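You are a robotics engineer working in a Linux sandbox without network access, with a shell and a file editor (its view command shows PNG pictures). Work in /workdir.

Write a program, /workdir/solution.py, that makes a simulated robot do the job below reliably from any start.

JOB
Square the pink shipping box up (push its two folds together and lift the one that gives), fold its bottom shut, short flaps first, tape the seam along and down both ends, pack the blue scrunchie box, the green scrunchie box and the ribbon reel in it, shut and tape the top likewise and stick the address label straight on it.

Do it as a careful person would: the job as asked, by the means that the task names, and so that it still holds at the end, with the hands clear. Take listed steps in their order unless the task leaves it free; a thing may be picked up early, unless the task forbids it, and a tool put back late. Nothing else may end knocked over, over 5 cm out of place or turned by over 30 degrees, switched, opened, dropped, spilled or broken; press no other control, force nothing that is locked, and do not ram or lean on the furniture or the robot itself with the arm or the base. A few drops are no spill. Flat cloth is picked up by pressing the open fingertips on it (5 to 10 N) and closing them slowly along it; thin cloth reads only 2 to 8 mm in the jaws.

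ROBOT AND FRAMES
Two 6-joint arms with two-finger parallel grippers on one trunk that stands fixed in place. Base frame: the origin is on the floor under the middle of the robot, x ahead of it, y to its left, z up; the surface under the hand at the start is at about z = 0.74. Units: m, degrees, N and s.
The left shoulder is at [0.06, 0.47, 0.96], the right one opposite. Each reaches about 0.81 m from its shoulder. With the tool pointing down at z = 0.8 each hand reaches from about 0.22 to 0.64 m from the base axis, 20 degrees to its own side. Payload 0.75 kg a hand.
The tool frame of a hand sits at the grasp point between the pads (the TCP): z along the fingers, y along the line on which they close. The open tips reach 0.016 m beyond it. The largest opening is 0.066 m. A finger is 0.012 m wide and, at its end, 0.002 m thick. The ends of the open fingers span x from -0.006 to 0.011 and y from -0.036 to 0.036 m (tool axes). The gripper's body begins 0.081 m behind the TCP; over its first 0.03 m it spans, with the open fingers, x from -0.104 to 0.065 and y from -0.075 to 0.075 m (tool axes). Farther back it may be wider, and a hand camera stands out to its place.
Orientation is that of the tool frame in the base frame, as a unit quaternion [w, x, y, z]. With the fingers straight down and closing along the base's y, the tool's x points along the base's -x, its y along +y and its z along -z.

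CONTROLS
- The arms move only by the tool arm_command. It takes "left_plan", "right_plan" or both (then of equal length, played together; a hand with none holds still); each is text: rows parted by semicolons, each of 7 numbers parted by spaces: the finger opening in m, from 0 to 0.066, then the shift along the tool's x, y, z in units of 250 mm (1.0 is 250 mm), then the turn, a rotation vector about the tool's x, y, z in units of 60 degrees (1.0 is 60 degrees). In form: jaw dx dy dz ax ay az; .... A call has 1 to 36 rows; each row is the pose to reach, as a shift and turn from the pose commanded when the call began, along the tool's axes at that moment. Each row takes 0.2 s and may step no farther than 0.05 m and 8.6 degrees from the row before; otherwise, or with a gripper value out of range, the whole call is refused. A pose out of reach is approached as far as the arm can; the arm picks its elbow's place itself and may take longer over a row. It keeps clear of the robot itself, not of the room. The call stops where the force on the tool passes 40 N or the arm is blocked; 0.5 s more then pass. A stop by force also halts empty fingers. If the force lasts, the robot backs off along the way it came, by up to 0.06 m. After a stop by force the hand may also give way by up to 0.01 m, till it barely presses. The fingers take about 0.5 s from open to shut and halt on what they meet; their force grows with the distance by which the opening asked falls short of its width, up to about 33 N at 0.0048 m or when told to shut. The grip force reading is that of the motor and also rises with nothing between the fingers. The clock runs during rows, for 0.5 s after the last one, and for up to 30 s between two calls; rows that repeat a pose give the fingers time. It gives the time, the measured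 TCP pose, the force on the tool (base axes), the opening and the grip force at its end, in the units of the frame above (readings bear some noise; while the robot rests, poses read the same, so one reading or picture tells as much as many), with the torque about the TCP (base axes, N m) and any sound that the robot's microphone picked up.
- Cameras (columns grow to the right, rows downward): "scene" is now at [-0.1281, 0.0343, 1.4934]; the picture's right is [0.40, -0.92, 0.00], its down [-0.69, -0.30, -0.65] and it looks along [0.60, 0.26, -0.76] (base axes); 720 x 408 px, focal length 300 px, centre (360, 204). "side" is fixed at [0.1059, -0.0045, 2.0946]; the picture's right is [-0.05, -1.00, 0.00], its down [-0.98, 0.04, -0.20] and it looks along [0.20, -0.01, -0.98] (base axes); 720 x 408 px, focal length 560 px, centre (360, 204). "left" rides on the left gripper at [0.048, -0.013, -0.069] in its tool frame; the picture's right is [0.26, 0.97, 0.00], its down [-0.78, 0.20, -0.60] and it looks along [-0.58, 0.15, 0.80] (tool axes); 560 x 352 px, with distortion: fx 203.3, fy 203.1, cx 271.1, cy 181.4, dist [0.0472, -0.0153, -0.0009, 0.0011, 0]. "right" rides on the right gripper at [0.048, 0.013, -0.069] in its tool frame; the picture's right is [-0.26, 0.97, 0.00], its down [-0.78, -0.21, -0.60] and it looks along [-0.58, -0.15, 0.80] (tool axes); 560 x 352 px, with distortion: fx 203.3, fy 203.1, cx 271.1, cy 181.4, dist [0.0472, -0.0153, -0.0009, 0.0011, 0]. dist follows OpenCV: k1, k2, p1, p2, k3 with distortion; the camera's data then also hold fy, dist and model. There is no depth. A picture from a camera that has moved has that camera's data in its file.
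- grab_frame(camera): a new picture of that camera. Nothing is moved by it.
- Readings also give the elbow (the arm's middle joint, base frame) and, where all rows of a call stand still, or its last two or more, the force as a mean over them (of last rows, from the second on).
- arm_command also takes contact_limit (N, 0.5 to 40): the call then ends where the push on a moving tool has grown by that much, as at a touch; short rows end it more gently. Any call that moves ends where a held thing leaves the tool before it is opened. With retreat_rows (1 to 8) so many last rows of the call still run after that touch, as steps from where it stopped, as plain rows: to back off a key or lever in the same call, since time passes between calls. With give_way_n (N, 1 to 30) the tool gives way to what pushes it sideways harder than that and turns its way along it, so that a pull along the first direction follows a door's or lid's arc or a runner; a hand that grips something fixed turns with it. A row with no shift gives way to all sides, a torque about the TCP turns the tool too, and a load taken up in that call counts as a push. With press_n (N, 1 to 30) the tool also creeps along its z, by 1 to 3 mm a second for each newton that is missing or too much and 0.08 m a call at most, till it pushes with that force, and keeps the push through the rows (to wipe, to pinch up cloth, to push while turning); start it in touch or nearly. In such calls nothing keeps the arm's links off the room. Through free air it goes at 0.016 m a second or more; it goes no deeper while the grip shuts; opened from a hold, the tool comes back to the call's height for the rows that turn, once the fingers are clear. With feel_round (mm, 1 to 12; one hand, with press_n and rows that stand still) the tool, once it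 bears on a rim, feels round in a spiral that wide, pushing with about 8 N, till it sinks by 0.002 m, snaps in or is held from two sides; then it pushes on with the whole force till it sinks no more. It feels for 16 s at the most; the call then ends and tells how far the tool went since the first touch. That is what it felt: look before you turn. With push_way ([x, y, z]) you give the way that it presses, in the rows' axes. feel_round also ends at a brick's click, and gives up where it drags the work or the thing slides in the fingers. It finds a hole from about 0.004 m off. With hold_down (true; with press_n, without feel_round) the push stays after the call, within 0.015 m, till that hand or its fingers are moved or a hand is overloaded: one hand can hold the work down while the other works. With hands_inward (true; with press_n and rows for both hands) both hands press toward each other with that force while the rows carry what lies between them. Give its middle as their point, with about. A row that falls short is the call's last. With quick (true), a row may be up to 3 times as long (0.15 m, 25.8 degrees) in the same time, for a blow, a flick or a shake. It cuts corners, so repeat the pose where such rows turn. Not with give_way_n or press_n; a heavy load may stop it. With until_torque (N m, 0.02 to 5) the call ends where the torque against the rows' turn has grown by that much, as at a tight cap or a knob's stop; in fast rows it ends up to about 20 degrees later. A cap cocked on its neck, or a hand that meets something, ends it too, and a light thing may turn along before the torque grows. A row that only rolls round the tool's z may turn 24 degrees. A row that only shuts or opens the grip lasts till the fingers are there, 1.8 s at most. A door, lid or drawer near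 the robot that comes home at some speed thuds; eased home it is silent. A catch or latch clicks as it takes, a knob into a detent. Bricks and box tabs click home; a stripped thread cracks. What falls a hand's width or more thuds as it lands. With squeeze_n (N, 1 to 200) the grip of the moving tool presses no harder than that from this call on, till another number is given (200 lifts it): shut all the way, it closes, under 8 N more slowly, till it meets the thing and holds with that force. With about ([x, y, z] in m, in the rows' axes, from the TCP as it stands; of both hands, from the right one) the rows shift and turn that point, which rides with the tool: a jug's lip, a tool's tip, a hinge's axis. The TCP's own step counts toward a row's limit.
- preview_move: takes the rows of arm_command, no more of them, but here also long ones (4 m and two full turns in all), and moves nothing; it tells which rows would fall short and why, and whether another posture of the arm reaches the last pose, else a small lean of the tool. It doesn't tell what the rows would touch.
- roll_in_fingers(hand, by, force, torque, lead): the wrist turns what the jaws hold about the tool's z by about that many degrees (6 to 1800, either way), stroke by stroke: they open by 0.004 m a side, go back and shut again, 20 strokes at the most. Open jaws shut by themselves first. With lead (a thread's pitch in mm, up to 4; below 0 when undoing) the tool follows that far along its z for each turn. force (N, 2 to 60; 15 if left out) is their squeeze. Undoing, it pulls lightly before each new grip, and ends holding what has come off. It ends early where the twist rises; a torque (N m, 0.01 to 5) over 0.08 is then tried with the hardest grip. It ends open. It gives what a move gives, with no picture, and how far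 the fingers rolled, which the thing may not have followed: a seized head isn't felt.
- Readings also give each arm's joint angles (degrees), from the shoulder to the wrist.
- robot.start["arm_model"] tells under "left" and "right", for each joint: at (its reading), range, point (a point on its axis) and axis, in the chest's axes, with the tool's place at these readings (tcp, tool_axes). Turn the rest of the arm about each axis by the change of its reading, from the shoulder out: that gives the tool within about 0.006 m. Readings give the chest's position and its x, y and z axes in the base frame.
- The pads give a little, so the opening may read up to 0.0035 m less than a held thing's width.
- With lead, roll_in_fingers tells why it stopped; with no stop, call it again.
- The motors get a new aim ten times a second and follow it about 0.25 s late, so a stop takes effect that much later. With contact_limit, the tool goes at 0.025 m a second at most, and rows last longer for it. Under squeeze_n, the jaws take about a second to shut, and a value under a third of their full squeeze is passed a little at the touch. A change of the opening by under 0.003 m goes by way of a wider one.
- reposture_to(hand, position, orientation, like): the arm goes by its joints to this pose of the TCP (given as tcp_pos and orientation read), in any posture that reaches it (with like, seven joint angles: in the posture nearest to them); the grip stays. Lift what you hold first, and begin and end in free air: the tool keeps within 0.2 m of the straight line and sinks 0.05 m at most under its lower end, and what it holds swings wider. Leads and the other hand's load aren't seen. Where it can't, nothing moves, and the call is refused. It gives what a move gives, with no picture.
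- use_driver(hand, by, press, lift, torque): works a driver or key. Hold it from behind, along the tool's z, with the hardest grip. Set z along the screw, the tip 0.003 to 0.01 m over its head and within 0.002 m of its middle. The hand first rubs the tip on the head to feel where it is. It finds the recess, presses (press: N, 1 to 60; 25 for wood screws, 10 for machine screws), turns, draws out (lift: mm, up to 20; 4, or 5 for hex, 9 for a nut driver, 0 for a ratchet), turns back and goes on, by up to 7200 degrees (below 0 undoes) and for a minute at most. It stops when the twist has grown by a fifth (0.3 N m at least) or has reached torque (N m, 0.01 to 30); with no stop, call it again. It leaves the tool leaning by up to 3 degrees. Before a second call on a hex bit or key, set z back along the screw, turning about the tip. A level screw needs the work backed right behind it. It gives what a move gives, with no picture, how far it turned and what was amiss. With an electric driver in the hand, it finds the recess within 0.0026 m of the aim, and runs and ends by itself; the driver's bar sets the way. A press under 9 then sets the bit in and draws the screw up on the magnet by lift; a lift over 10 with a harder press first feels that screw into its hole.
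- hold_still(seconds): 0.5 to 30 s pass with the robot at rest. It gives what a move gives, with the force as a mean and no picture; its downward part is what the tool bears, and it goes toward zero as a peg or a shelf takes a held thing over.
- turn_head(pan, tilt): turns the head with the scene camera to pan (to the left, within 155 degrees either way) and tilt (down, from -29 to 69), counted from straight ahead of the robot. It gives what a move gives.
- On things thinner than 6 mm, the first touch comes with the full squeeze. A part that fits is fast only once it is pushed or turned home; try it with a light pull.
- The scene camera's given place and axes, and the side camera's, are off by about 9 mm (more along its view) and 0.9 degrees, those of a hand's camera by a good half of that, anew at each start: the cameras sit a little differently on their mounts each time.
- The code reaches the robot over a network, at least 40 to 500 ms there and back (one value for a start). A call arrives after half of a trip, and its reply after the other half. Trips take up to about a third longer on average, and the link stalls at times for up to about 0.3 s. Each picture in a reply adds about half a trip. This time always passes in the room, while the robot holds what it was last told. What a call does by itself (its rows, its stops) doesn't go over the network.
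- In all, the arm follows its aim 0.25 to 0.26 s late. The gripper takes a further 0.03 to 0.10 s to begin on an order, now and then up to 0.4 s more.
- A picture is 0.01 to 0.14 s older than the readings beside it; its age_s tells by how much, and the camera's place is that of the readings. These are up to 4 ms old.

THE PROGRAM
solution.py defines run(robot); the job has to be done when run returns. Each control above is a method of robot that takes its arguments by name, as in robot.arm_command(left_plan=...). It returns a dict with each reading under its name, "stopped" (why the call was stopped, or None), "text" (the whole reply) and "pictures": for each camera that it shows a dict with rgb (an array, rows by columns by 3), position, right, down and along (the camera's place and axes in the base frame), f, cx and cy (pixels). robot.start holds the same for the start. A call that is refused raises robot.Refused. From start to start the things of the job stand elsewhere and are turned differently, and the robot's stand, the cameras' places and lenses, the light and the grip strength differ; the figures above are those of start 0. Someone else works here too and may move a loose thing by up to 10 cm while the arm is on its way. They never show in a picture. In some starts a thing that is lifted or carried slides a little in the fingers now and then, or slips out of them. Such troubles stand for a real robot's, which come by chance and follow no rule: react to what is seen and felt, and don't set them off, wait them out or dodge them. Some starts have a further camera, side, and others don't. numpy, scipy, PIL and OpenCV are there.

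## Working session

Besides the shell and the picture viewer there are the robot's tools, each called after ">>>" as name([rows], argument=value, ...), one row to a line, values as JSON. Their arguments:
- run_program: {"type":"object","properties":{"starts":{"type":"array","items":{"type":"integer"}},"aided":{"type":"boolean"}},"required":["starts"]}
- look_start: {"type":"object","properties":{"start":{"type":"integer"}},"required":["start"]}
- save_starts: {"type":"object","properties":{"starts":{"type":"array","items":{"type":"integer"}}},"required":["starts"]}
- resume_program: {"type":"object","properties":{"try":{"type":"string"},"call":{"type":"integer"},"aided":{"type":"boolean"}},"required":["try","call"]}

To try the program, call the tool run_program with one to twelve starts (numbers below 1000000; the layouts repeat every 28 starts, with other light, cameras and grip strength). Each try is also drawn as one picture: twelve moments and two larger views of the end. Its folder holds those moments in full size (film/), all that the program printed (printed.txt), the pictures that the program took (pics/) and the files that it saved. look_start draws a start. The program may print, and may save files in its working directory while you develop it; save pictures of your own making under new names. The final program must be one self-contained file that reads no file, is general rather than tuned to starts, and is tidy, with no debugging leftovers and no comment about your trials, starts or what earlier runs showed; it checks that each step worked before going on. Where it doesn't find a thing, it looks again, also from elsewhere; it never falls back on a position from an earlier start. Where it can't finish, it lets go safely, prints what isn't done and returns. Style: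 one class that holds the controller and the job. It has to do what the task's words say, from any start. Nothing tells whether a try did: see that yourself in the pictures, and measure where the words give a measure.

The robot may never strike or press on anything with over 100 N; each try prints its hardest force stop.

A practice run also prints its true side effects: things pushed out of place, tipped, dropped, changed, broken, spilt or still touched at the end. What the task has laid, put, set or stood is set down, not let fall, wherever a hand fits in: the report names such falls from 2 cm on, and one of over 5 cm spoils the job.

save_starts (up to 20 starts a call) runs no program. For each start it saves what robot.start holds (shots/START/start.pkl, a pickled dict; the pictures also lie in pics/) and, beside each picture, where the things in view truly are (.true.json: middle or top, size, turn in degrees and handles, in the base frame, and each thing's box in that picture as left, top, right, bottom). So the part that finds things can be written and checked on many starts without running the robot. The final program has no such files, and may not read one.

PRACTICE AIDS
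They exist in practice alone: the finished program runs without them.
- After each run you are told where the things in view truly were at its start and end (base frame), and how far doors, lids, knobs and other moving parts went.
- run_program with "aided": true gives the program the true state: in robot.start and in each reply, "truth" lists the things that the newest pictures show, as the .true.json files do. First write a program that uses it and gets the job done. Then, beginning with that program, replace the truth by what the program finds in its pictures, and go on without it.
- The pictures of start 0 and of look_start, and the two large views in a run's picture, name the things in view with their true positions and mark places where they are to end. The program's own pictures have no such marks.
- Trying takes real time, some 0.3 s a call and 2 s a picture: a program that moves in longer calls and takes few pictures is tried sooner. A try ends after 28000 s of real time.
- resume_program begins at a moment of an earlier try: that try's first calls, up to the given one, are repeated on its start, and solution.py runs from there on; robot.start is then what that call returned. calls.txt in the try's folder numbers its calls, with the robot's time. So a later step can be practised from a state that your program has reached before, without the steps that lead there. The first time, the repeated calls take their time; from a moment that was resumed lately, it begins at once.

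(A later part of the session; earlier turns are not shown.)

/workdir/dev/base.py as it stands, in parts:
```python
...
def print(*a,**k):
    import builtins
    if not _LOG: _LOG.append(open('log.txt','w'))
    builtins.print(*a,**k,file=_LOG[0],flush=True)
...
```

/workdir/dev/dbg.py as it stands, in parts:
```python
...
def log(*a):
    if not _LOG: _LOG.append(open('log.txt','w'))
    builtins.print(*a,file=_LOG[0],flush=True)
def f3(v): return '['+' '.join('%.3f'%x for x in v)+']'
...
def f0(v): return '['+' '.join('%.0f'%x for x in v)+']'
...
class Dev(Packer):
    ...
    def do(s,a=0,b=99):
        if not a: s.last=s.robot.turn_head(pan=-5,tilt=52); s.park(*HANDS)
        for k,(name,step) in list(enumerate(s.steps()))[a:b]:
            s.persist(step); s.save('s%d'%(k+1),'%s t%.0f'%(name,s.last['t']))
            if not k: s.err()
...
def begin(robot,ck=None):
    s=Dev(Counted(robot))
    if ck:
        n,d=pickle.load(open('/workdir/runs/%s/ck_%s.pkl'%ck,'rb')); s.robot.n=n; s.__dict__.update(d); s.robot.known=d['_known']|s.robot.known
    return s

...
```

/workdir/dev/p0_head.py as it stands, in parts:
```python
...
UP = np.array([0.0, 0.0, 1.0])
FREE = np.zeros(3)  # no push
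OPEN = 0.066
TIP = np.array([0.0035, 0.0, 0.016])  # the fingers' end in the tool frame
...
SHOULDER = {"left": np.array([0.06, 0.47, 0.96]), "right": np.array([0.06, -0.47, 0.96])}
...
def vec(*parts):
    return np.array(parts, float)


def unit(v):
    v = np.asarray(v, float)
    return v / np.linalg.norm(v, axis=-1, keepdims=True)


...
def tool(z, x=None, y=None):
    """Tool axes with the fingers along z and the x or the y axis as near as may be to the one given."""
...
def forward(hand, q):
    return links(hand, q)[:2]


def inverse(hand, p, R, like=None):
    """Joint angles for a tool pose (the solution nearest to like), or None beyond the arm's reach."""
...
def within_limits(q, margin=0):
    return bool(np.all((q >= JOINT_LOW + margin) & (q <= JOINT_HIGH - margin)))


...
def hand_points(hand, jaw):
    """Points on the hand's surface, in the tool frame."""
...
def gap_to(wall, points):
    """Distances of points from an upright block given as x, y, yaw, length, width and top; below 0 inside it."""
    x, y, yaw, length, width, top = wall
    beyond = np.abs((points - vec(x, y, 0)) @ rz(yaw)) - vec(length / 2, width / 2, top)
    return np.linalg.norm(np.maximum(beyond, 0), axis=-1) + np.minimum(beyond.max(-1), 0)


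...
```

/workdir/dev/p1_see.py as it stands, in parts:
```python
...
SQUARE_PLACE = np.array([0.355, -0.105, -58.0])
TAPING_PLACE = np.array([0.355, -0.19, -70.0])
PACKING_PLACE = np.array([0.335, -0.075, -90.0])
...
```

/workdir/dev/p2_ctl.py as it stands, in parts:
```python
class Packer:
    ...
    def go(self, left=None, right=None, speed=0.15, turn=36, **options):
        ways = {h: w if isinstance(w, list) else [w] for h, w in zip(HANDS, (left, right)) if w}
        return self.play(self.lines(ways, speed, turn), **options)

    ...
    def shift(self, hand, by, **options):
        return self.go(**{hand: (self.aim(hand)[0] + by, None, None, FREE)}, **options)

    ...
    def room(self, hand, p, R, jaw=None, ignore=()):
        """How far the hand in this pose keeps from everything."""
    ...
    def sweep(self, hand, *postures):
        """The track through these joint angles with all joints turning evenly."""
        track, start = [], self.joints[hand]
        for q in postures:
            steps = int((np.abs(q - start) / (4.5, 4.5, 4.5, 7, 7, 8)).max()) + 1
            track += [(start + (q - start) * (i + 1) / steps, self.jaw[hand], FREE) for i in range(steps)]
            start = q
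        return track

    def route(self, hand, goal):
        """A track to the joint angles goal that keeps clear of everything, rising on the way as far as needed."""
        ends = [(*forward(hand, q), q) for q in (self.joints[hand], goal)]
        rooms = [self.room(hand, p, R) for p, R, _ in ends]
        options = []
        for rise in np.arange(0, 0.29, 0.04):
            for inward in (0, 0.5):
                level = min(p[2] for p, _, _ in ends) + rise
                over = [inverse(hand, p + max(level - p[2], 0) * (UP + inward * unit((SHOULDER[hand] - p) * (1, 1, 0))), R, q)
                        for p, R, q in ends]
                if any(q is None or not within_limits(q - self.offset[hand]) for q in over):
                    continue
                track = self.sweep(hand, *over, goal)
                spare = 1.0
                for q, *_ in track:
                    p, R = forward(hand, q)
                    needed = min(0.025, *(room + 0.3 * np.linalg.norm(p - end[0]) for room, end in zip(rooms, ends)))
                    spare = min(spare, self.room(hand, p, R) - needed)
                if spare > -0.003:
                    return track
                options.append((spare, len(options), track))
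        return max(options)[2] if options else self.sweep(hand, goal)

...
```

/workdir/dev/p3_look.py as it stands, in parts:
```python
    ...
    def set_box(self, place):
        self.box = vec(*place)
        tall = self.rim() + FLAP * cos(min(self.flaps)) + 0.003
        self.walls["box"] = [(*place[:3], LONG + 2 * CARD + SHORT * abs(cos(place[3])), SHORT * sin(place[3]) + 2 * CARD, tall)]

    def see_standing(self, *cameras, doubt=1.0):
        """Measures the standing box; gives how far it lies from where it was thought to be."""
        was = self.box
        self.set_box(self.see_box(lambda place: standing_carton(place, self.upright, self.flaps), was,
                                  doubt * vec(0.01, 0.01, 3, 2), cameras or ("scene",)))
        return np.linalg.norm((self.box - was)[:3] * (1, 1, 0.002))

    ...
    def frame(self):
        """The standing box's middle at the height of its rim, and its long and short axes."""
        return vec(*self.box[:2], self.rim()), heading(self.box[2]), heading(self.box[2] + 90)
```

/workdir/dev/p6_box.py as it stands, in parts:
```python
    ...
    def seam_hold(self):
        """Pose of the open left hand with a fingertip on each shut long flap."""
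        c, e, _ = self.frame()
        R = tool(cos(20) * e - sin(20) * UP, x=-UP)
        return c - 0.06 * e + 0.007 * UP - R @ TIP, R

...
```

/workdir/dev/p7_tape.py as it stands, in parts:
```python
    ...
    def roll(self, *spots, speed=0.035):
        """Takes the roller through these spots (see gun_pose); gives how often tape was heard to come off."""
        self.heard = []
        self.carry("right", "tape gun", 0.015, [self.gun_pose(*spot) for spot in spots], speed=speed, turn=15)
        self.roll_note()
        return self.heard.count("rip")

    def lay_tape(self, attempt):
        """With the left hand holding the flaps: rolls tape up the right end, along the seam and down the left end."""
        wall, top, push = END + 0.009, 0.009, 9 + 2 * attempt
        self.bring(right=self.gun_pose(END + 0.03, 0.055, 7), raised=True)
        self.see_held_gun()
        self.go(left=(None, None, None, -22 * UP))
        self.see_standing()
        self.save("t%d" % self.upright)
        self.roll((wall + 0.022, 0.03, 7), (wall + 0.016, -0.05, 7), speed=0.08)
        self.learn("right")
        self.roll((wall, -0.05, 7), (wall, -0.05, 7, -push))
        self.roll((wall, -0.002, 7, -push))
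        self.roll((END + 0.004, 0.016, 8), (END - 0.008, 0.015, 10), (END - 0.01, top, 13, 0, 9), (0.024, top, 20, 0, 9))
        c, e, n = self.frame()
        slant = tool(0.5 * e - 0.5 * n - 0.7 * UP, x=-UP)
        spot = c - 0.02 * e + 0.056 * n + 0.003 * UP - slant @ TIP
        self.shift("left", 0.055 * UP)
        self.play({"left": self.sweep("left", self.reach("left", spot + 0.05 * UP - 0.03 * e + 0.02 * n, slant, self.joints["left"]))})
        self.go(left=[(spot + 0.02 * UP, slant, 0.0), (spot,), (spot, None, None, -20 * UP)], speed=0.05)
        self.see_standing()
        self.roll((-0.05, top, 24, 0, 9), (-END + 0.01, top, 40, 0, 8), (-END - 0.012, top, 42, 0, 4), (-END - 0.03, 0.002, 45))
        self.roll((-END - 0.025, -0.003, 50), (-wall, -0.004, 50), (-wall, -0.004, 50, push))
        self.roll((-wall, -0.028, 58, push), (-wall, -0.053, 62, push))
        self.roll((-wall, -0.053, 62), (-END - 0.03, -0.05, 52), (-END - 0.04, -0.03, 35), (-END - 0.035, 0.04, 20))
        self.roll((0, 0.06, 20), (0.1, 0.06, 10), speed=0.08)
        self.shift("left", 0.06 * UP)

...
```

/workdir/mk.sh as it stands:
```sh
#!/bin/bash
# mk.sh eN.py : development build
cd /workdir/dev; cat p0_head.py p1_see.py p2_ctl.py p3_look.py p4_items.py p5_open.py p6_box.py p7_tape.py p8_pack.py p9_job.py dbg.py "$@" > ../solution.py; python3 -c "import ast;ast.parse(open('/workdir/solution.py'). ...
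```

```bash
cd /workdir/dev; cat > /tmp/e.py <<'E'
def route(s,h,g):
    t=Packer.route(s,h,g); P=[forward(h,q)[0] for q,*_ in t]
    import inspect; f=[f.function for f in inspect.stack()[1:7] if f.function not in('go','move','travel','both','logged','persist','<dictcomp>')]
    if len(t)>22: print(h[0],f[:2],len(t),f0(s.joints[h]),f0(g),'top %.2f'%max(p[2] for p in P),'far %.2f'%max(p[0] for p in P),'room %.0f'%(1e3*min(s.room(h,*forward(h,q)) for q,*_ in t)))
    return t
Dev.route=route
def main(robot): begin(robot).do()
E
cp /tmp/e.py e45.py; ../mk.sh /tmp/e.py;  W=0.002 python3 dry.py 3 2>&1 | tail -40; grep -a TIGHT ../tmp/dry/log.txt | grep -v "grip'\|_gun\|label"
```

```text
r ['bring', 'lay_tape'] 31 [-5 -3 154 -34 -29 19] [25 -26 112 168 -43 7] top 1.16 far 0.49 room 51
r ['bring', 'return_gun'] 30 [63 -11 109 127 -60 52] [-5 -3 154 -34 -29 19] top 1.16 far 0.49 room 9
Traceback (most recent call last):
  File "/workdir/solution.py", line 1848, in logged
    try: return step(k)
                ~~~~^^^
  File "/workdir/solution.py", line 1572, in tape
    self.lay_tape(attempt)
    ~~~~~~~~~~~~~^^^^^^^^^
  File "/workdir/solution.py", line 1536, in lay_tape
    self.play({"left": self.sweep("left", self.reach("left", spot + 0.05 * UP - 0.03 * e + 0.02 * n, slant, self.joints["left"]))})
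                                          ~~~~~~~~~~^^^^^^^^^^^^^^^^^^^^^^^^^^^^^^^^^^^^^^^^^^^^^^^^^^^^^^^^^^^^^^^^^^^^^^^^^^^^
  File "/workdir/solution.py", line 632, in reach
    raise Unreachable(f"the {hand} hand cannot reach {np.round(p, 3)}")
<run_path>.Unreachable: the left hand cannot reach [ 0.413 -0.109  0.979]

During handling of the above exception, another exception occurred:

Traceback (most recent call last):
  File "/workdir/dev/dry.py", line 38, in <module>
    m=M(); G['run'](m); print('dry ok, t %.0f'%m.t)
           ~~~~~~~~^^^
  File "/workdir/solution.py", line 1887, in run
    try: main(robot)
         ~~~~^^^^^^^
  File "/workdir/solution.py", line 1897, in main
    def main(robot): begin(robot).do()
                     ~~~~~~~~~~~~~~~^^
  File "/workdir/solution.py", line 1857, in do
    s.persist(step); s.save('s%d'%(k+1),'%s t%.0f'%(name,s.last['t']))
    ~~~~~~~~~^^^^^^
  File "/workdir/solution.py", line 1853, in persist
    return Packer.persist(s,logged,hands,min(tries,TRIES))
           ~~~~~~~~~~~~~~^^^^^^^^^^^^^^^^^^^^^^^^^^^^^^^^^
  File "/workdir/solution.py", line 1721, in persist
    return step(attempt)
  File "/workdir/solution.py", line 1851, in logged
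    if DRY: raise RuntimeError
            ^^^^^^^^^^^^^^^^^^
RuntimeError
```

```bash
cd /workdir/dev; cat > /tmp/e.py <<'E'
def main(robot):
    s=begin(robot)
    for s.upright,yaw in product((False,True),(-64,-70,-76)):
        s.box=vec(.355,-.19,yaw,90); c,e,n=s.frame()
        slant = tool(0.5 * e - 0.5 * n - 0.7 * UP, x=-UP)
        spot = c - 0.02 * e + 0.056 * n + 0.003 * UP - slant @ TIP
        h,sl=s.seam_hold()
        print(s.upright,yaw,'hold',f0(inverse('left',h,sl,vec(0,0,0,0,-1e6,0))),'up',f0(inverse('left',h+.055*UP,sl,vec(0,0,0,0,-1e6,0))),'over',f0(inverse('left',spot + 0.05 * UP - 0.03 * e + 0.02 * n,slant)),'spot',f0(inverse('left',spot,slant)))
E
../mk.sh /tmp/e.py;  W=0.002 python3 dry.py 3 2>&1 | tail -40
```

```text
Traceback (most recent call last):
  File "/workdir/dev/dry.py", line 38, in <module>
    m=M(); G['run'](m); print('dry ok, t %.0f'%m.t)
           ~~~~~~~~^^^
  File "/workdir/solution.py", line 1887, in run
    try: main(robot)
         ~~~~^^^^^^^
  File "/workdir/solution.py", line 1898, in main
    print(s.upright,yaw,'hold',f0(inverse('left',h,sl,vec(0,0,0,0,-1e6,0))),'up',f0(inverse('left',h+.055*UP,sl,vec(0,0,0,0,-1e6,0))),'over',f0(inverse('left',spot + 0.05 * UP - 0.03 * e + 0.02 * n,slant)),'spot',f0(inverse('left',spot,slant)))
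                                                                                                                                             ~~^^^^^^^^^^^^^^^^^^^^^^^^^^^^^^^^^^^^^^^^^^^^^^^^^^^^^^^^^^^^^^
  File "/workdir/solution.py", line 1754, in f0
    def f0(v): return '['+' '.join('%.0f'%x for x in v)+']'
                                                     ^
TypeError: 'NoneType' object is not iterable
```

```bash
cd /workdir/dev; cat > /tmp/e.py <<'E'
def main(robot):
    s=begin(robot)
    for s.upright,(x,y,yaw),(a,b,cz),al in product((False,),((.35,-.165,-65),(.36,-.18,-60),(.36,-.18,-70)),((.5,.5,.7),(.58,.55,.6),(.65,.55,.52)),(-.02,-.05)):
        s.box=vec(x,y,yaw,90); c,e,n=s.frame()
        slant = tool(a * e - b * n - cz * UP, x=-UP)
        spot = c + al * e + 0.056 * n + 0.003 * UP - slant @ TIP
        P=spot+hand_points('left',0)@slant.T-c
        h,sl=s.seam_hold(); q=inverse('left',spot,slant)
        print((x,y,yaw),(a,b,cz),al,'far %.3f'%np.linalg.norm(spot-.2*slant[:,2]-SHOULDER['left']),'n %.3f'%(P@n).min(),'maxx %.3f'%(P+c)[:,0].max(),'hold',f0(inverse('left',h,sl,vec(0,0,0,0,-1e6,0))),'spot',q is not None and f0(q))
E
../mk.sh /tmp/e.py;  W=0.002 python3 dry.py 3 2>&1 | tail -40
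```

```text
(0.35, -0.165, -65) (0.5, 0.5, 0.7) -0.02 far 0.603 n 0.038 maxx 0.496 hold [66 31 99 2 -20 -2] spot [50 62 23 40 73 -65]
(0.35, -0.165, -65) (0.5, 0.5, 0.7) -0.05 far 0.574 n 0.038 maxx 0.484 hold [66 31 99 2 -20 -2] spot [49 49 49 44 64 -75]
(0.35, -0.165, -65) (0.58, 0.55, 0.6) -0.02 far 0.586 n 0.043 maxx 0.497 hold [66 31 99 2 -20 -2] spot [48 55 41 52 63 -77]
(0.35, -0.165, -65) (0.58, 0.55, 0.6) -0.05 far 0.557 n 0.043 maxx 0.485 hold [66 31 99 2 -20 -2] spot [47 47 58 55 59 -84]
(0.35, -0.165, -65) (0.65, 0.55, 0.52) -0.02 far 0.569 n 0.043 maxx 0.494 hold [66 31 99 2 -20 -2] spot [48 52 52 61 56 -85]
(0.35, -0.165, -65) (0.65, 0.55, 0.52) -0.05 far 0.540 n 0.043 maxx 0.481 hold [66 31 99 2 -20 -2] spot [47 45 65 65 54 -92]
(0.36, -0.18, -60) (0.5, 0.5, 0.7) -0.02 far 0.604 n 0.038 maxx 0.496 hold [68 34 93 25 -18 -21] spot [51 64 20 38 70 -59]
(0.36, -0.18, -60) (0.5, 0.5, 0.7) -0.05 far 0.575 n 0.038 maxx 0.481 hold [68 34 93 25 -18 -21] spot [50 50 48 42 60 -69]
(0.36, -0.18, -60) (0.58, 0.55, 0.6) -0.02 far 0.586 n 0.043 maxx 0.496 hold [68 34 93 25 -18 -21] spot [49 55 41 50 58 -72]
(0.36, -0.18, -60) (0.58, 0.55, 0.6) -0.05 far 0.557 n 0.043 maxx 0.481 hold [68 34 93 25 -18 -21] spot [49 47 58 54 53 -80]
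(0.36, -0.18, -60) (0.65, 0.55, 0.52) -0.02 far 0.569 n 0.043 maxx 0.492 hold [68 34 93 25 -18 -21] spot [49 52 52 60 50 -81]
(0.36, -0.18, -60) (0.65, 0.55, 0.52) -0.05 far 0.539 n 0.043 maxx 0.477 hold [68 34 93 25 -18 -21] spot [48 44 66 65 48 -89]
(0.36, -0.18, -70) (0.5, 0.5, 0.7) -0.02 far 0.637 n 0.038 maxx 0.515 hold [62 34 93 -23 -18 20] spot False
(0.36, -0.18, -70) (0.5, 0.5, 0.7) -0.05 far 0.609 n 0.038 maxx 0.505 hold [62 34 93 -23 -18 20] spot False
(0.36, -0.18, -70) (0.58, 0.55, 0.6) -0.02 far 0.622 n 0.043 maxx 0.517 hold [62 34 93 -23 -18 20] spot False
(0.36, -0.18, -70) (0.58, 0.55, 0.6) -0.05 far 0.594 n 0.043 maxx 0.507 hold [62 34 93 -23 -18 20] spot [47 59 34 52 70 -78]
(0.36, -0.18, -70) (0.65, 0.55, 0.52) -0.02 far 0.605 n 0.043 maxx 0.515 hold [62 34 93 -23 -18 20] spot [47 70 16 54 70 -71]
(0.36, -0.18, -70) (0.65, 0.55, 0.52) -0.05 far 0.578 n 0.043 maxx 0.505 hold [62 34 93 -23 -18 20] spot [46 54 46 60 63 -86]
dry ok, t 0
```

```bash
cd /workdir/dev; python3 - <<'E'
s=open('p7_tape.py').read()
old=s[s.index('        slant = tool(0.5 * e'):s.index('        self.see_standing()\n        self.roll((-0.05')]
new='''        slant = tool(0.65 * e - 0.55 * n - 0.52 * UP, x=-UP)
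        spot = c - 0.05 * e + 0.056 * n + 0.003 * UP - slant @ TIP
        self.shift("left", 0.04 * UP)
        self.go(left=[(spot + 0.035 * UP, slant, 0.0)])
        self.go(left=[(spot + 0.012 * UP,), (spot,), (spot, None, None, -20 * UP)], speed=0.05)
'''
s=s.replace(old,new)
open('p7_tape.py','w').write(s)
s=open('p1_see.py').read()
s=s.replace("[0.355, -0.19, -70.0]","[0.355, -0.168, -66.0]")
open('p1_see.py','w').write(s)
E
../mk.sh e45.py;  W=0.002 python3 dry.py 3 2>&1 | tail -40; grep -a TIGHT ../tmp/dry/log.txt | grep -v "grip'\|_gun\|label"
```

```text
r ['bring', 'shut'] 25 [16 -27 112 0 95 16] [43 23 60 0 97 -161] top 1.10 far 0.40 room 46
r ['bring', 'take_gun'] 25 [34 7 91 0 82 -139] [-6 -9 156 -58 -17 42] top 1.01 far 0.46 room 59
JOINT JUMP right [  3.  -7. 141. -45.   4.   2.] [  1.  -7. 144. -74.  -0.  37.]
r ['bring', 'lay_tape'] 32 [-5 -3 154 -34 -29 19] [27 -23 109 170 -42 4] top 1.16 far 0.49 room 51
JOINT JUMP left [ 65.  25.  96.  -5. -13.   5.] [ 61.  27.  93. -51. -14.  45.]
JOINT JUMP left [ 61.  27.  93. -51. -14.  45.] [ 57.  28.  89. -80. -21.  69.]
r ['bring', 'return_gun'] 29 [40 -21 107 154 -47 21] [-5 -3 154 -34 -29 19] top 1.16 far 0.50 room 51
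r ['bring', 'tape_missing'] 23 [-7 -19 156 -74 -17 59] [11 10 92 20 83 -106] top 1.00 far 0.46 room 93
r ['bring', 'turn_over'] 29 [16 -27 112 0 95 16] [-2 31 98 -128 -90 44] top 1.11 far 0.62 room 46
l ['park', 'turn_over'] 42 [37 14 121 -101 -39 -116] [25 -24 110 -0 94 25] top 1.38 far 0.44 room -9
r ['park', 'turn_over'] 24 [11 6 135 -111 -54 -129] [16 -27 112 0 95 16] top 1.08 far 0.51 room 55
r ['bring', 'shut'] 25 [16 -27 112 0 95 16] [43 23 74 0 83 -161] top 1.08 far 0.40 room 46
r ['bring', 'take_gun'] 25 [34 11 101 0 69 -139] [-6 -9 156 -58 -17 42] top 0.93 far 0.45 room 64
r ['bring', 'lay_tape'] 31 [-5 -3 154 -34 -29 19] [27 -22 123 165 -28 10] top 1.08 far 0.47 room 51
JOINT JUMP left [ 65.  34.  98.  -3. -24.   2.] [ 61.  35.  95. -30. -23.  23.]
JOINT JUMP left [ 61.  35.  95. -30. -23.  23.] [ 57.  36.  92. -56. -24.  44.]
r ['bring', 'return_gun'] 28 [40 -20 120 146 -35 32] [-5 -3 154 -34 -29 19] top 1.09 far 0.48 room 51
r ['bring', 'tape_missing'] 24 [-7 -19 156 -74 -17 59] [11 14 101 21 71 -111] top 0.93 far 0.45 room 83
dry ok, t 550
TIGHT left dresser -6 [0.439 0.386 1.339] ['park', 'turn_over']
TIGHT left dresser -9 [0.437 0.399 1.321] ['park', 'turn_over']
TIGHT left platform -8 [0.291 -0.040 0.865] ['shut']
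```

```bash
cd /workdir/dev; cat > /tmp/e.py <<'E'
def main(robot):
    s=begin(robot); s.do(0,1); del s.walls['flat box']; s.upright=True; s.set_box((*PACKING_PLACE,90))
    s.joints['left']=vec(37,14,121,-101,-39,-116); g=vec(25,-24,110,0,94,25); h='left'
    print(forward(h,s.joints[h])[0],s.room(h,*forward(h,s.joints[h])),s.walls['dresser'])
    ends = [(*forward(h, q), q) for q in (s.joints[h], g)]
    for rise in np.arange(0,.29,.04):
      for inward in(0,.5):
        level = min(p[2] for p, _, _ in ends) + rise
        over = [inverse(h, p + max(level - p[2], 0) * (UP + inward * unit((SHOULDER[h] - p) * (1, 1, 0))), R, q) for p, R, q in ends]
        if any(q is None for q in over): print(rise,inward,None); continue
        t=s.sweep(h,*over,g); r=[s.room(h,*forward(h,q)) for q,*_ in t]; k=np.argmin(r); p,R=forward(h,t[k][0])
        print('%.2f'%rise,inward,f0(over[0]),within_limits(over[0]),'%.0f'%(1e3*r[k]),k,f3(p),min(s.walls,key=lambda n:min(gap_to(w,p+hand_points(h,OPEN)@R.T).min() for w in s.walls[n])))
E
../mk.sh /tmp/e.py;  W=0.002 python3 dry.py 3 2>&1 | tail -40
```

```text
[0.33372968 0.10902652 0.89755446] 0.057440166291004166 [(0.76, np.float64(0.7460000000000002), 0, 0.8, 0.8, 0.865), (0.84, np.float64(0.7760000000000002), 0, 0.8, 0.8, 1.33)]
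0.00 0 [37 14 121 -101 -39 -116] True -12 14 [0.430 0.361 1.051] dresser
0.00 0.5 [37 14 121 -101 -39 -116] True -12 14 [0.430 0.361 1.051] dresser
0.04 0 [37 9 119 -110 -41 -105] True -17 15 [0.435 0.365 1.070] dresser
0.04 0.5 [36 6 123 -109 -41 -107] True -17 15 [0.430 0.369 1.067] dresser
0.08 0 [37 4 116 -117 -44 -95] True -20 16 [0.440 0.367 1.090] dresser
0.08 0.5 [35 -2 124 -116 -45 -98] True -19 17 [0.431 0.375 1.086] dresser
0.12 0 [37 1 111 -124 -48 -85] True -22 18 [0.439 0.370 1.108] dresser
0.12 0.5 [34 -9 123 -122 -50 -89] True -23 19 [0.445 0.373 1.114] dresser
0.16 0 [37 -1 106 -129 -52 -77] True -25 19 [0.445 0.369 1.127] dresser
0.16 0.5 [32 -15 121 -127 -55 -82] True -26 21 [0.441 0.379 1.134] dresser
0.20 0 [37 -3 100 -133 -57 -70] True -25 22 [0.440 0.375 1.151] dresser
0.20 0.5 [31 -21 118 -131 -62 -75] True -31 22 [0.448 0.380 1.185] dresser
0.24 0 [37 -3 93 -136 -63 -64] True -30 23 [0.462 0.372 1.215] dresser
0.24 0.5 [29 -25 113 -133 -69 -70] True -27 24 [0.447 0.387 1.261] dresser
0.28 0 [37 -3 85 -138 -68 -58] True -35 26 [0.474 0.372 1.275] dresser
0.28 0.5 [27 -27 108 -135 -76 -65] True -9 25 [0.438 0.390 1.345] dresser
dry ok, t 8
```

```bash
cd /workdir/dev; python3 - <<'E'
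s=open('p2_ctl.py').read()
old=s[s.index('        for rise in np.arange(0, 0.29, 0.04):'):s.index('        return max(options)[2] if options else self.sweep')]
new='''        for rise, inward, roll_first in product(np.arange(0, 0.29, 0.04), (0, 0.5), (0, 0.5, -0.5)):
            level = min(p[2] for p, _, _ in ends) + rise
            over = [inverse(hand, p + max(level - p[2], 0) * (UP + inward * unit((SHOULDER[hand] - p) * (1, 1, 0))), R, q)
                    for p, R, q in ends]
            if any(q is None or not within_limits(q - self.offset[hand]) for q in over):
                continue
            middle = over[0] + (over[1] - over[0]) * (0.5 + roll_first * vec(0, 0, 0, 1, -1, 0))
            track = self.sweep(hand, over[0], middle, over[1], goal)
            spare = 1.0
            for q, *_ in track:
                p, R = forward(hand, q)
                needed = min(0.025, *(room + 0.3 * np.linalg.norm(p - end[0]) for room, end in zip(rooms, ends)))
                spare = min(spare, self.room(hand, p, R) - needed)
            if spare > -0.003:
                return track
            options.append((spare, len(options), track))
'''
s=s.replace(old,new)
s=s.replace("steps = int((np.abs(q - start) / (4.5, 4.5, 4.5, 7, 7, 8)).max()) + 1","steps = int(np.ceil((np.abs(q - start) / (4.5, 4.5, 4.5, 7, 7, 8)).max() - 0.01))")
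s=s.replace("""            start = q
        return track
""","""            start = q
        return track or [(start, self.jaw[hand], FREE)]
""")
open('p2_ctl.py','w').write(s)
E
../mk.sh e45.py; cat > all.sh <<'E'
#!/bin/bash
# all.sh N...: dry runs
for i in "$@"; do echo "-- $i: $(W=0.002 python3 dry.py $i 2>&1 | grep -a 'Unreach\|Error\|Failed\|dry ok\|CANNOT' | grep -av raise | cut -c1-110| tr '\n' '|')"; grep -a "TIGHT\|FAILED" ../tmp/dry/log.txt | grep -av "grip'\|_gun\|label" | awk '$4<-4 || $1=="FAILED"' | cut -c1-150 ; done
E
chmod +x all.sh; time ./all.sh $(seq 0 27)
```

```text
-- 0: dry ok, t 527|
TIGHT left platform -8 [0.291 -0.040 0.865] ['shut']
-- 1: <run_path>.Unreachable: the left hand cannot reach [ 0.32  -0.153  0.866]|    m=M(); G['run'](m); print('dry ok, t %.0f'%m.t)|RuntimeError|
TIGHT left platform -8 [0.291 -0.040 0.865] ['shut']
FAILED #241 t585 the left hand cannot reach [ 0.32  -0.153  0.866] reach:632 < lines:694 < go:701
-- 2: dry ok, t 612|
TIGHT left platform -8 [0.291 -0.040 0.865] ['shut']
-- 3: dry ok, t 535|
TIGHT left platform -8 [0.291 -0.040 0.865] ['shut']
-- 4: dry ok, t 552|
TIGHT left platform -8 [0.291 -0.040 0.865] ['shut']
-- 5: <run_path>.Unreachable: the left hand cannot reach [ 0.32  -0.153  0.866]|    m=M(); G['run'](m); print('dry ok, t %.0f'%m.t)|RuntimeError|
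TIGHT left platform -8 [0.291 -0.040 0.865] ['shut']
FAILED #225 t537 the left hand cannot reach [ 0.32  -0.153  0.866] reach:632 < lines:694 < go:701
-- 6: <run_path>.Unreachable: the left hand cannot reach [ 0.32  -0.153  0.866]|    m=M(); G['run'](m); print('dry ok, t %.0f'%m.t)|RuntimeError|
TIGHT left platform -8 [0.291 -0.040 0.865] ['shut']
FAILED #239 t578 the left hand cannot reach [ 0.32  -0.153  0.866] reach:632 < lines:694 < go:701
-- 7: dry ok, t 579|
TIGHT left platform -8 [0.291 -0.040 0.865] ['shut']
-- 8: <run_path>.Unreachable: the left hand cannot reach [ 0.32  -0.153  0.866]|    m=M(); G['run'](m); print('dry ok, t %.0f'%m.t)|RuntimeError|
TIGHT left platform -8 [0.291 -0.040 0.865] ['shut']
FAILED #238 t570 the left hand cannot reach [ 0.32  -0.153  0.866] reach:632 < lines:694 < go:701
-- 9: <run_path>.Unreachable: the left hand cannot reach [ 0.32  -0.153  0.866]|    m=M(); G['run'](m); print('dry ok, t %.0f'%m.t)|RuntimeError|
TIGHT left platform -8 [0.291 -0.040 0.865] ['shut']
FAILED #228 t550 the left hand cannot reach [ 0.32  -0.153  0.866] reach:632 < lines:694 < go:701
-- 10: dry ok, t 565|
TIGHT left platform -8 [0.291 -0.040 0.865] ['shut']
-- 11: dry ok, t 581|
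TIGHT left platform -8 [0.291 -0.040 0.865] ['shut']
-- 12: <run_path>.Unreachable: the left hand cannot reach [ 0.32  -0.153  0.866]|    m=M(); G['run'](m); print('dry ok, t %.0f'%m.t)|RuntimeError|
TIGHT left platform -8 [0.291 -0.040 0.865] ['shut']
FAILED #248 t596 the left hand cannot reach [ 0.32  -0.153  0.866] reach:632 < lines:694 < go:701
-- 13: dry ok, t 561|
TIGHT left platform -8 [0.291 -0.040 0.865] ['shut']
-- 14: <run_path>.Unreachable: the left hand cannot reach [ 0.32  -0.153  0.866]|    m=M(); G['run'](m); print('dry ok, t %.0f'%m.t)|RuntimeError|
TIGHT left platform -8 [0.291 -0.040 0.865] ['shut']
FAILED #235 t546 the left hand cannot reach [ 0.32  -0.153  0.866] reach:632 < lines:694 < go:701
-- 15: <run_path>.Unreachable: the left hand cannot reach [ 0.32  -0.153  0.866]|    m=M(); G['run'](m); print('dry ok, t %.0f'%m.t)|RuntimeError|
TIGHT left platform -8 [0.291 -0.040 0.865] ['shut']
FAILED #249 t588 the left hand cannot reach [ 0.32  -0.153  0.866] reach:632 < lines:694 < go:701
-- 16: <run_path>.Unreachable: the left hand cannot reach [0.509 0.034 0.821]|    m=M(); G['run'](m); print('dry ok, t %.0f'%m.t)|RuntimeError|
TIGHT left platform -8 [0.291 -0.040 0.865] ['shut']
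FAILED #237 t575 the left hand cannot reach [0.509 0.034 0.821] reach:632 < lines:694 < go:701
-- 17: <run_path>.Unreachable: the left hand cannot reach [ 0.32  -0.153  0.866]|    m=M(); G['run'](m); print('dry ok, t %.0f'%m.t)|RuntimeError|
TIGHT left platform -8 [0.291 -0.040 0.865] ['shut']
FAILED #236 t569 the left hand cannot reach [ 0.32  -0.153  0.866] reach:632 < lines:694 < go:701
-- 18: <run_path>.Failed: the reel lies where it cannot be taken for packing|    m=M(); G['run'](m); print('dry ok, t %.0f'%m.t)|RuntimeError|
FAILED #164 t382 the reel lies where it cannot be taken for packing pack:1601
-- 19: <run_path>.Failed: the reel lies where it cannot be taken for packing|    m=M(); G['run'](m); print('dry ok, t %.0f'%m.t)|RuntimeError|
FAILED #171 t388 the reel lies where it cannot be taken for packing pack:1601
-- 20: dry ok, t 563|
TIGHT left platform -8 [0.291 -0.040 0.865] ['shut']
-- 21: dry ok, t 554|
TIGHT left platform -8 [0.291 -0.040 0.865] ['shut']
-- 22: dry ok, t 527|
TIGHT left platform -8 [0.291 -0.040 0.865] ['shut']
-- 23: <run_path>.Unreachable: the left hand cannot reach [ 0.32  -0.153  0.866]|    m=M(); G['run'](m); print('dry ok, t %.0f'%m.t)|RuntimeError|
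TIGHT left platform -8 [0.291 -0.040 0.865] ['shut']
FAILED #225 t542 the left hand cannot reach [ 0.32  -0.153  0.866] reach:632 < lines:694 < go:701
-- 24: dry ok, t 573|
TIGHT left platform -8 [0.291 -0.040 0.865] ['shut']
-- 25: <run_path>.Unreachable: the left hand cannot reach [0.493 0.094 0.821]|    m=M(); G['run'](m); print('dry ok, t %.0f'%m.t)|RuntimeError|
TIGHT left platform -8 [0.291 -0.040 0.865] ['shut']
FAILED #230 t547 the left hand cannot reach [0.493 0.094 0.821] reach:632 < lines:694 < go:701
-- 26: dry ok, t 576|
TIGHT left platform -8 [0.291 -0.040 0.865] ['shut']
-- 27: <run_path>.Unreachable: the left hand cannot reach [ 0.32  -0.153  0.866]|    m=M(); G['run'](m); print('dry ok, t %.0f'%m.t)|RuntimeError|
TIGHT left platform -8 [0.291 -0.040 0.865] ['shut']
FAILED #229 t558 the left hand cannot reach [ 0.32  -0.153  0.866] reach:632 < lines:694 < go:701
real	7m13.257s
user	7m11.644s
sys	0m2.892s
```

```bash
cd /workdir/dev; ../mk.sh e44.py
```

```text
(no output)
```

>>> run_program(starts=[0,3,20,22], aided=true)

```text
start 0: the program ran to its end; ended at 813 s after 317 calls; force stops 0; side effects: none; picture: runs/068_start0/film.png
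truly, at the start (base frame, m): pink shipping box middle [0.386, -0.09, 0.742], turned -88.0 degrees; scrunchie box middle [0.313, 0.212, 0.757], turned 85.0 degrees; pink shipping box inside top [0.344, -0.091, 0.818], turned -88.0 degrees; scrunchie box middle [0.499, 0.237, 0.757], turned 128.0 degrees; ribbon reel middle [0.44, 0.104, 0.753], turned -57.0 degrees; address label middle [0.59, 0.163, 0.816], turned -96.0 degrees; pink shipping box left bottom flap middle [0.302, -0.063, 0.748], turned to 0.0 degrees (shut 90.0, open 0.0); pink shipping box left wall middle [0.385, -0.06, 0.748], turned to 2.0 degrees (shut 90.0, open 0.0); pink shipping box front bottom flap middle [0.299, -0.093, 0.742], turned to 0.0 degrees (shut 90.0, open 0.0); pink shipping box left top flap middle [0.467, -0.057, 0.748], turned to 0.0 degrees (shut 90.0, open 0.0); pink shipping box front top flap middle [0.472, -0.087, 0.742], turned to 0.0 degrees (shut 90.0, open 0.0); pink shipping box back wall middle [0.391, -0.239, 0.751], turned to 178.0 degrees (shut 90.0, open 0.0); pink shipping box back bottom flap middle [0.305, -0.243, 0.751], turned to 0.0 degrees (shut 90.0, open 0.0); pink shipping box back top flap middle [0.477, -0.236, 0.751], turned to 0.0 degrees (shut 90.0, open 0.0); label feeder middle [0.643, 0.157, 0.777], turned -96.0 degrees
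truly, at the end (base frame, m): pink shipping box middle [0.425, -0.159, 0.79], turned -64.0 degrees; scrunchie box middle [0.389, -0.228, 0.764], turned -156.0 degrees; scrunchie box middle [0.363, -0.162, 0.763], turned -153.0 degrees; ribbon reel middle [0.384, -0.183, 0.794], turned 31.0 degrees; address label middle [0.59, 0.163, 0.816], turned -96.0 degrees; pink shipping box right top flap middle [0.387, -0.256, 0.834], turned to 90.0 degrees (shut 90.0, open 0.0); pink shipping box back top flap middle [0.323, -0.212, 0.838], turned to 90.1 degrees (shut 90.0, open 0.0); pink shipping box back wall middle [0.288, -0.229, 0.79], turned to 90.9 degrees (shut 90.0, open 0.0); pink shipping box right wall middle [0.404, -0.29, 0.79], turned to 89.1 degrees (shut 90.0, open 0.0); pink shipping box front top flap middle [0.391, -0.176, 0.838], turned to 90.3 degrees (shut 90.0, open 0.0); red tape gun middle [0.449, -0.441, 0.769], turned 13.0 degrees; pink shipping box left top flap middle [0.327, -0.132, 0.834], turned to 90.0 degrees (shut 90.0, open 0.0); pink shipping box back bottom flap middle [0.323, -0.212, 0.742], turned to 90.0 degrees (shut 90.0, open 0.0); yellow rag middle [0.544, 0.608, 0.863], its own corners [[0.454, 0.68, 0.863], [0.472, 0.523, 0.863], [0.628, 0.538, 0.866], [0.611, 0.694, 0.863]], 100% lying open; small gear middle [0.367, -0.672, 0.762], turned -90.0 degrees; pink shipping box left wall middle [0.309, -0.098, 0.79], turned to 89.1 degrees (shut 90.0, open 0.0)
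truly, parts that move: pink shipping box left bottom flap turns from 90 (shut) to 0 (open) degrees: 0 at the start, 0 to 137.3 on the way, 89.7 at the end; pink shipping box left wall turns from 90 (shut) to 0 (open) degrees: 2 at the start, 2 to 135 on the way, 89.1 at the end; pink shipping box front bottom flap turns from 90 (shut) to 0 (open) degrees: 0 at the start, -0.4 to 90.3 on the way, 90 at the end; pink shipping box left top flap turns from 90 (shut) to 0 (open) degrees: 0 at the start, -0.6 to 124.5 on the way, 90 at the end; pink shipping box front top flap turns from 90 (shut) to 0 (open) degrees: 0 at the start, -0.3 to 90.3 on the way, 90.3 at the end; pink shipping box back wall turns from 90 (shut) to 0 (open) degrees: 178 at the start, 45 to 178 on the way, 90.9 at the end; pink shipping box back bottom flap turns from 90 (shut) to 0 (open) degrees: 0 at the start, -10.2 to 90.3 on the way, 90 at the end; pink shipping box back top flap turns from 90 (shut) to 0 (open) degrees: 0 at the start, -3.7 to 90.3 on the way, 90.1 at the end
Try 1: no tape is seen on the left end.
Try 2: no tape is seen on the left end.

start 3: the program ran to its end; ended at 541 s after 204 calls; force stops 0; side effects: none; picture: runs/068_start3/film.png
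truly, at the start (base frame, m): pink shipping box middle [0.402, 0.024, 0.742], turned -85.0 degrees; scrunchie box middle [0.341, 0.204, 0.757], turned -80.0 degrees; pink shipping box inside top [0.36, 0.02, 0.818], turned -85.0 degrees; scrunchie box middle [0.426, 0.267, 0.757], turned -85.0 degrees; ribbon reel middle [0.524, 0.184, 0.753], turned -153.0 degrees; address label middle [0.596, 0.204, 0.816], turned -77.0 degrees; pink shipping box left bottom flap middle [0.317, 0.047, 0.748], turned to 0.0 degrees (shut 90.0, open 0.0); pink shipping box front bottom flap middle [0.316, 0.017, 0.742], turned to 0.0 degrees (shut 90.0, open 0.0); pink shipping box back bottom flap middle [0.328, -0.133, 0.751], turned to 0.0 degrees (shut 90.0, open 0.0); pink shipping box left wall middle [0.399, 0.054, 0.748], turned to 2.0 degrees (shut 90.0, open 0.0); pink shipping box back wall middle [0.414, -0.126, 0.751], turned to 178.0 degrees (shut 90.0, open 0.0); pink shipping box left top flap middle [0.481, 0.06, 0.748], turned to 0.0 degrees (shut 90.0, open 0.0); pink shipping box front top flap middle [0.488, 0.031, 0.742], turned to 0.0 degrees (shut 90.0, open 0.0); pink shipping box back top flap middle [0.5, -0.119, 0.751], turned to 0.0 degrees (shut 90.0, open 0.0); label feeder middle [0.647, 0.216, 0.777], turned -77.0 degrees; yellow rag middle [0.543, 0.608, 0.863], its own corners [[0.454, 0.68, 0.863], [0.472, 0.523, 0.863], [0.628, 0.538, 0.866], [0.611, 0.694, 0.863]], 100% lying open
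truly, at the end (base frame, m): pink shipping box middle [0.284, -0.211, 0.864], turned -66.0 degrees; scrunchie box middle [0.341, 0.204, 0.757], turned -80.0 degrees; pink shipping box inside top [0.354, -0.18, 0.906], turned -66.0 degrees; scrunchie box middle [0.426, 0.267, 0.757], turned -85.0 degrees; ribbon reel middle [0.524, 0.184, 0.753], turned -153.0 degrees; address label middle [0.596, 0.204, 0.816], turned -77.0 degrees; pink shipping box right bottom flap middle [0.383, -0.243, 0.908], turned to 90.0 degrees (shut 90.0, open 0.0); pink shipping box front bottom flap middle [0.319, -0.195, 0.912], turned to 90.3 degrees (shut 90.0, open 0.0); pink shipping box right wall middle [0.398, -0.278, 0.864], turned to 89.2 degrees (shut 90.0, open 0.0); pink shipping box back bottom flap middle [0.39, -0.166, 0.912], turned to 90.3 degrees (shut 90.0, open 0.0); pink shipping box left bottom flap middle [0.326, -0.118, 0.908], turned to 90.0 degrees (shut 90.0, open 0.0); pink shipping box right top flap middle [0.399, -0.279, 0.782], turned to -1.0 degrees (shut 90.0, open 0.0); pink shipping box front top flap middle [0.285, -0.211, 0.778], turned to 1.7 degrees (shut 90.0, open 0.0); red tape gun middle [0.452, -0.416, 0.769], turned 12.0 degrees; pink shipping box back wall middle [0.425, -0.15, 0.864], turned to 90.8 degrees (shut 90.0, open 0.0); pink shipping box left wall middle [0.311, -0.083, 0.864], turned to 89.2 degrees (shut 90.0, open 0.0)
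truly, parts that move: pink shipping box left bottom flap turns from 90 (shut) to 0 (open) degrees: 0 at the start, -0.3 to 139.6 on the way, 90 at the end; pink shipping box front bottom flap turns from 90 (shut) to 0 (open) degrees: 0 at the start, -2.1 to 90.3 on the way, 90.3 at the end; pink shipping box back bottom flap turns from 90 (shut) to 0 (open) degrees: 0 at the start, -7.1 to 90.3 on the way, 90.3 at the end; pink shipping box left wall turns from 90 (shut) to 0 (open) degrees: 2 at the start, 2 to 135 on the way, 89.2 at the end; pink shipping box back wall turns from 90 (shut) to 0 (open) degrees: 178 at the start, 45 to 178 on the way, 90.8 at the end; pink shipping box left top flap turns from 90 (shut) to 0 (open) degrees: 0 at the start, -1.3 to 0 on the way, -1 at the end; pink shipping box front top flap turns from 90 (shut) to 0 (open) degrees: 0 at the start, 0 to 1.9 on the way, 1.7 at the end; pink shipping box back top flap turns from 90 (shut) to 0 (open) degrees: 0 at the start, -0.4 to 4 on the way, 0.8 at the end
Try 1: the flat box's fold does not give.
Try 1: no tape is seen on the left end.
Try 2: no tape is seen on the left end.

start 20: the program ran to its end; ended at 151 s after 56 calls; force stops 0; side effects: none; picture: runs/068_start20/film.png
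truly, at the start (base frame, m): pink shipping box middle [0.353, -0.116, 0.742], turned -65.0 degrees; scrunchie box middle [0.513, 0.283, 0.757], turned 178.0 degrees; pink shipping box inside top [0.315, -0.134, 0.818], turned -65.0 degrees; scrunchie box middle [0.328, 0.097, 0.757], turned 159.0 degrees; ribbon reel middle [0.3, 0.257, 0.753], turned -58.0 degrees; address label middle [0.489, 0.17, 0.816], turned -93.0 degrees; pink shipping box left bottom flap middle [0.265, -0.123, 0.748], turned to 0.0 degrees (shut 90.0, open 0.0); label feeder middle [0.542, 0.167, 0.777], turned -93.0 degrees; pink shipping box left wall middle [0.34, -0.089, 0.748], turned to 2.0 degrees (shut 90.0, open 0.0); pink shipping box front bottom flap middle [0.275, -0.152, 0.742], turned to 0.0 degrees (shut 90.0, open 0.0); pink shipping box left top flap middle [0.415, -0.054, 0.748], turned to 0.0 degrees (shut 90.0, open 0.0); pink shipping box front top flap middle [0.431, -0.079, 0.742], turned to 0.0 degrees (shut 90.0, open 0.0); pink shipping box back bottom flap middle [0.338, -0.288, 0.751], turned to 0.0 degrees (shut 90.0, open 0.0); pink shipping box back wall middle [0.416, -0.252, 0.751], turned to 178.0 degrees (shut 90.0, open 0.0); pink shipping box back top flap middle [0.495, -0.215, 0.751], turned to 0.0 degrees (shut 90.0, open 0.0)
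truly, at the end (base frame, m): scrunchie box middle [0.513, 0.283, 0.757], turned 178.0 degrees; pink shipping box inside top [0.315, -0.134, 0.818], turned -65.0 degrees; scrunchie box middle [0.328, 0.097, 0.757], turned 159.0 degrees; ribbon reel middle [0.3, 0.257, 0.753], turned -58.0 degrees; address label middle [0.489, 0.17, 0.816], turned -93.0 degrees; red tape gun middle [0.398, -0.442, 0.769], turned 15.0 degrees; pink shipping box back bottom flap middle [0.338, -0.288, 0.751], turned to 0.0 degrees (shut 90.0, open 0.0); pink shipping box back wall middle [0.416, -0.252, 0.751], turned to 178.0 degrees (shut 90.0, open 0.0); yellow rag middle [0.493, 0.608, 0.863], its own corners [[0.404, 0.68, 0.863], [0.422, 0.523, 0.863], [0.578, 0.538, 0.866], [0.561, 0.694, 0.863]], 100% lying open; small gear middle [0.317, -0.672, 0.762], turned -90.0 degrees; pink shipping box front bottom flap middle [0.275, -0.152, 0.742], turned to 0.0 degrees (shut 90.0, open 0.0); bridge pillar middle [0.392, -0.672, 0.756], turned -90.0 degrees; pink shipping box left bottom flap middle [0.265, -0.123, 0.748], turned to 0.0 degrees (shut 90.0, open 0.0); pink shipping box back top flap middle [0.495, -0.215, 0.751], turned to 0.0 degrees (shut 90.0, open 0.0); thrust collar middle [0.237, -0.692, 0.745], turned -90.0 degrees
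truly, parts that move: pink shipping box left bottom flap turns from 90 (shut) to 0 (open) degrees: 0 at the start, 0 to 0 on the way, 0 at the end; pink shipping box left wall turns from 90 (shut) to 0 (open) degrees: 2 at the start, 2 to 2 on the way, 2 at the end; pink shipping box front bottom flap turns from 90 (shut) to 0 (open) degrees: 0 at the start, 0 to 0 on the way, 0 at the end; pink shipping box left top flap turns from 90 (shut) to 0 (open) degrees: 0 at the start, 0 to 0 on the way, 0 at the end; pink shipping box front top flap turns from 90 (shut) to 0 (open) degrees: 0 at the start, 0 to 0 on the way, 0 at the end; pink shipping box back bottom flap turns from 90 (shut) to 0 (open) degrees: 0 at the start, 0 to 0 on the way, 0 at the end; pink shipping box back wall turns from 90 (shut) to 0 (open) degrees: 178 at the start, 178 to 178 on the way, 178 at the end; pink shipping box back top flap turns from 90 (shut) to 0 (open) degrees: 0 at the start, 0 to 0 on the way, 0 at the end
Try 1: the blue box is no longer where it was.
Try 2: the fingers missed the blue box.

start 22: the program ran to its end; ended at 841 s after 355 calls; force stops 0; side effects: none; picture: runs/068_start22/film.png
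truly, at the start (base frame, m): scrunchie box middle [0.436, 0.257, 0.757], turned -49.0 degrees; pink shipping box inside top [0.348, -0.097, 0.818], turned -72.0 degrees; scrunchie box middle [0.39, 0.129, 0.757], turned -168.0 degrees; ribbon reel middle [0.523, 0.092, 0.753], turned -25.0 degrees; address label middle [0.523, 0.225, 0.816], turned -96.0 degrees; label feeder middle [0.576, 0.22, 0.777], turned -96.0 degrees; pink shipping box left bottom flap middle [0.3, -0.081, 0.748], turned to 0.0 degrees (shut 90.0, open 0.0); pink shipping box front bottom flap middle [0.305, -0.111, 0.742], turned to 0.0 degrees (shut 90.0, open 0.0); pink shipping box left wall middle [0.378, -0.056, 0.748], turned to 2.0 degrees (shut 90.0, open 0.0); pink shipping box back bottom flap middle [0.352, -0.254, 0.751], turned to 0.0 degrees (shut 90.0, open 0.0); pink shipping box left top flap middle [0.457, -0.03, 0.748], turned to 0.0 degrees (shut 90.0, open 0.0); desk lamp middle [0.651, 0.48, 1.088], turned -90.0 degrees; pink shipping box front top flap middle [0.47, -0.057, 0.742], turned to 0.0 degrees (shut 90.0, open 0.0); desk lamp switch middle [0.723, 0.433, 0.882], slid to -0.0 (shut 0.0, open 0.002); pink shipping box back wall middle [0.434, -0.227, 0.751], turned to 178.0 degrees (shut 90.0, open 0.0); yellow rag middle [0.494, 0.608, 0.863], its own corners [[0.404, 0.68, 0.863], [0.422, 0.523, 0.863], [0.578, 0.538, 0.866], [0.561, 0.694, 0.863]], 100% lying open
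truly, at the end (base frame, m): pink shipping box middle [0.423, -0.144, 0.79], turned -66.0 degrees; scrunchie box middle [0.391, -0.21, 0.764], turned 26.0 degrees; scrunchie box middle [0.358, -0.147, 0.764], turned 25.0 degrees; ribbon reel middle [0.385, -0.166, 0.794], turned 0.0 degrees; address label middle [0.519, 0.227, 0.815], turned -97.0 degrees; pink shipping box right top flap middle [0.381, -0.241, 0.834], turned to 90.0 degrees (shut 90.0, open 0.0); pink shipping box back top flap middle [0.32, -0.196, 0.838], turned to 90.2 degrees (shut 90.0, open 0.0); pink shipping box right wall middle [0.398, -0.275, 0.79], turned to 87.8 degrees (shut 90.0, open 0.0); red tape gun middle [0.398, -0.424, 0.769], turned 14.0 degrees; pink shipping box back wall middle [0.285, -0.212, 0.79], turned to 92.2 degrees (shut 90.0, open 0.0); pink shipping box front top flap middle [0.388, -0.159, 0.838], turned to 90.3 degrees (shut 90.0, open 0.0); pink shipping box left top flap middle [0.327, -0.115, 0.834], turned to 90.0 degrees (shut 90.0, open 0.0); yellow rag middle [0.494, 0.608, 0.863], its own corners [[0.404, 0.68, 0.863], [0.422, 0.523, 0.863], [0.578, 0.538, 0.866], [0.561, 0.694, 0.863]], 100% lying open; pink shipping box back bottom flap middle [0.32, -0.196, 0.742], turned to 90.0 degrees (shut 90.0, open 0.0); small gear middle [0.317, -0.672, 0.762], turned -90.0 degrees; bridge pillar middle [0.392, -0.672, 0.756], turned -90.0 degrees
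truly, parts that move: pink shipping box left bottom flap turns from 90 (shut) to 0 (open) degrees: 0 at the start, -0.1 to 134.4 on the way, 89.7 at the end; pink shipping box front bottom flap turns from 90 (shut) to 0 (open) degrees: 0 at the start, -0.3 to 90.3 on the way, 90 at the end; pink shipping box left wall turns from 90 (shut) to 0 (open) degrees: 2 at the start, 2 to 135 on the way, 87.8 at the end; pink shipping box back bottom flap turns from 90 (shut) to 0 (open) degrees: 0 at the start, -10.2 to 90.3 on the way, 90 at the end; pink shipping box left top flap turns from 90 (shut) to 0 (open) degrees: 0 at the start, -0.6 to 130 on the way, 90 at the end; pink shipping box front top flap turns from 90 (shut) to 0 (open) degrees: 0 at the start, 0 to 90.3 on the way, 90.3 at the end; desk lamp switch slides from 0 (shut) to 2 (open) mm: -0 at the start, -0 to -0 on the way, -0 at the end; pink shipping box back wall turns from 90 (shut) to 0 (open) degrees: 178 at the start, 45 to 178 on the way, 92.2 at the end
Try 1: no tape is seen on the left end.
Try 1: the label does not come off its feeder.
Try 2: the label does not come off its feeder.
```

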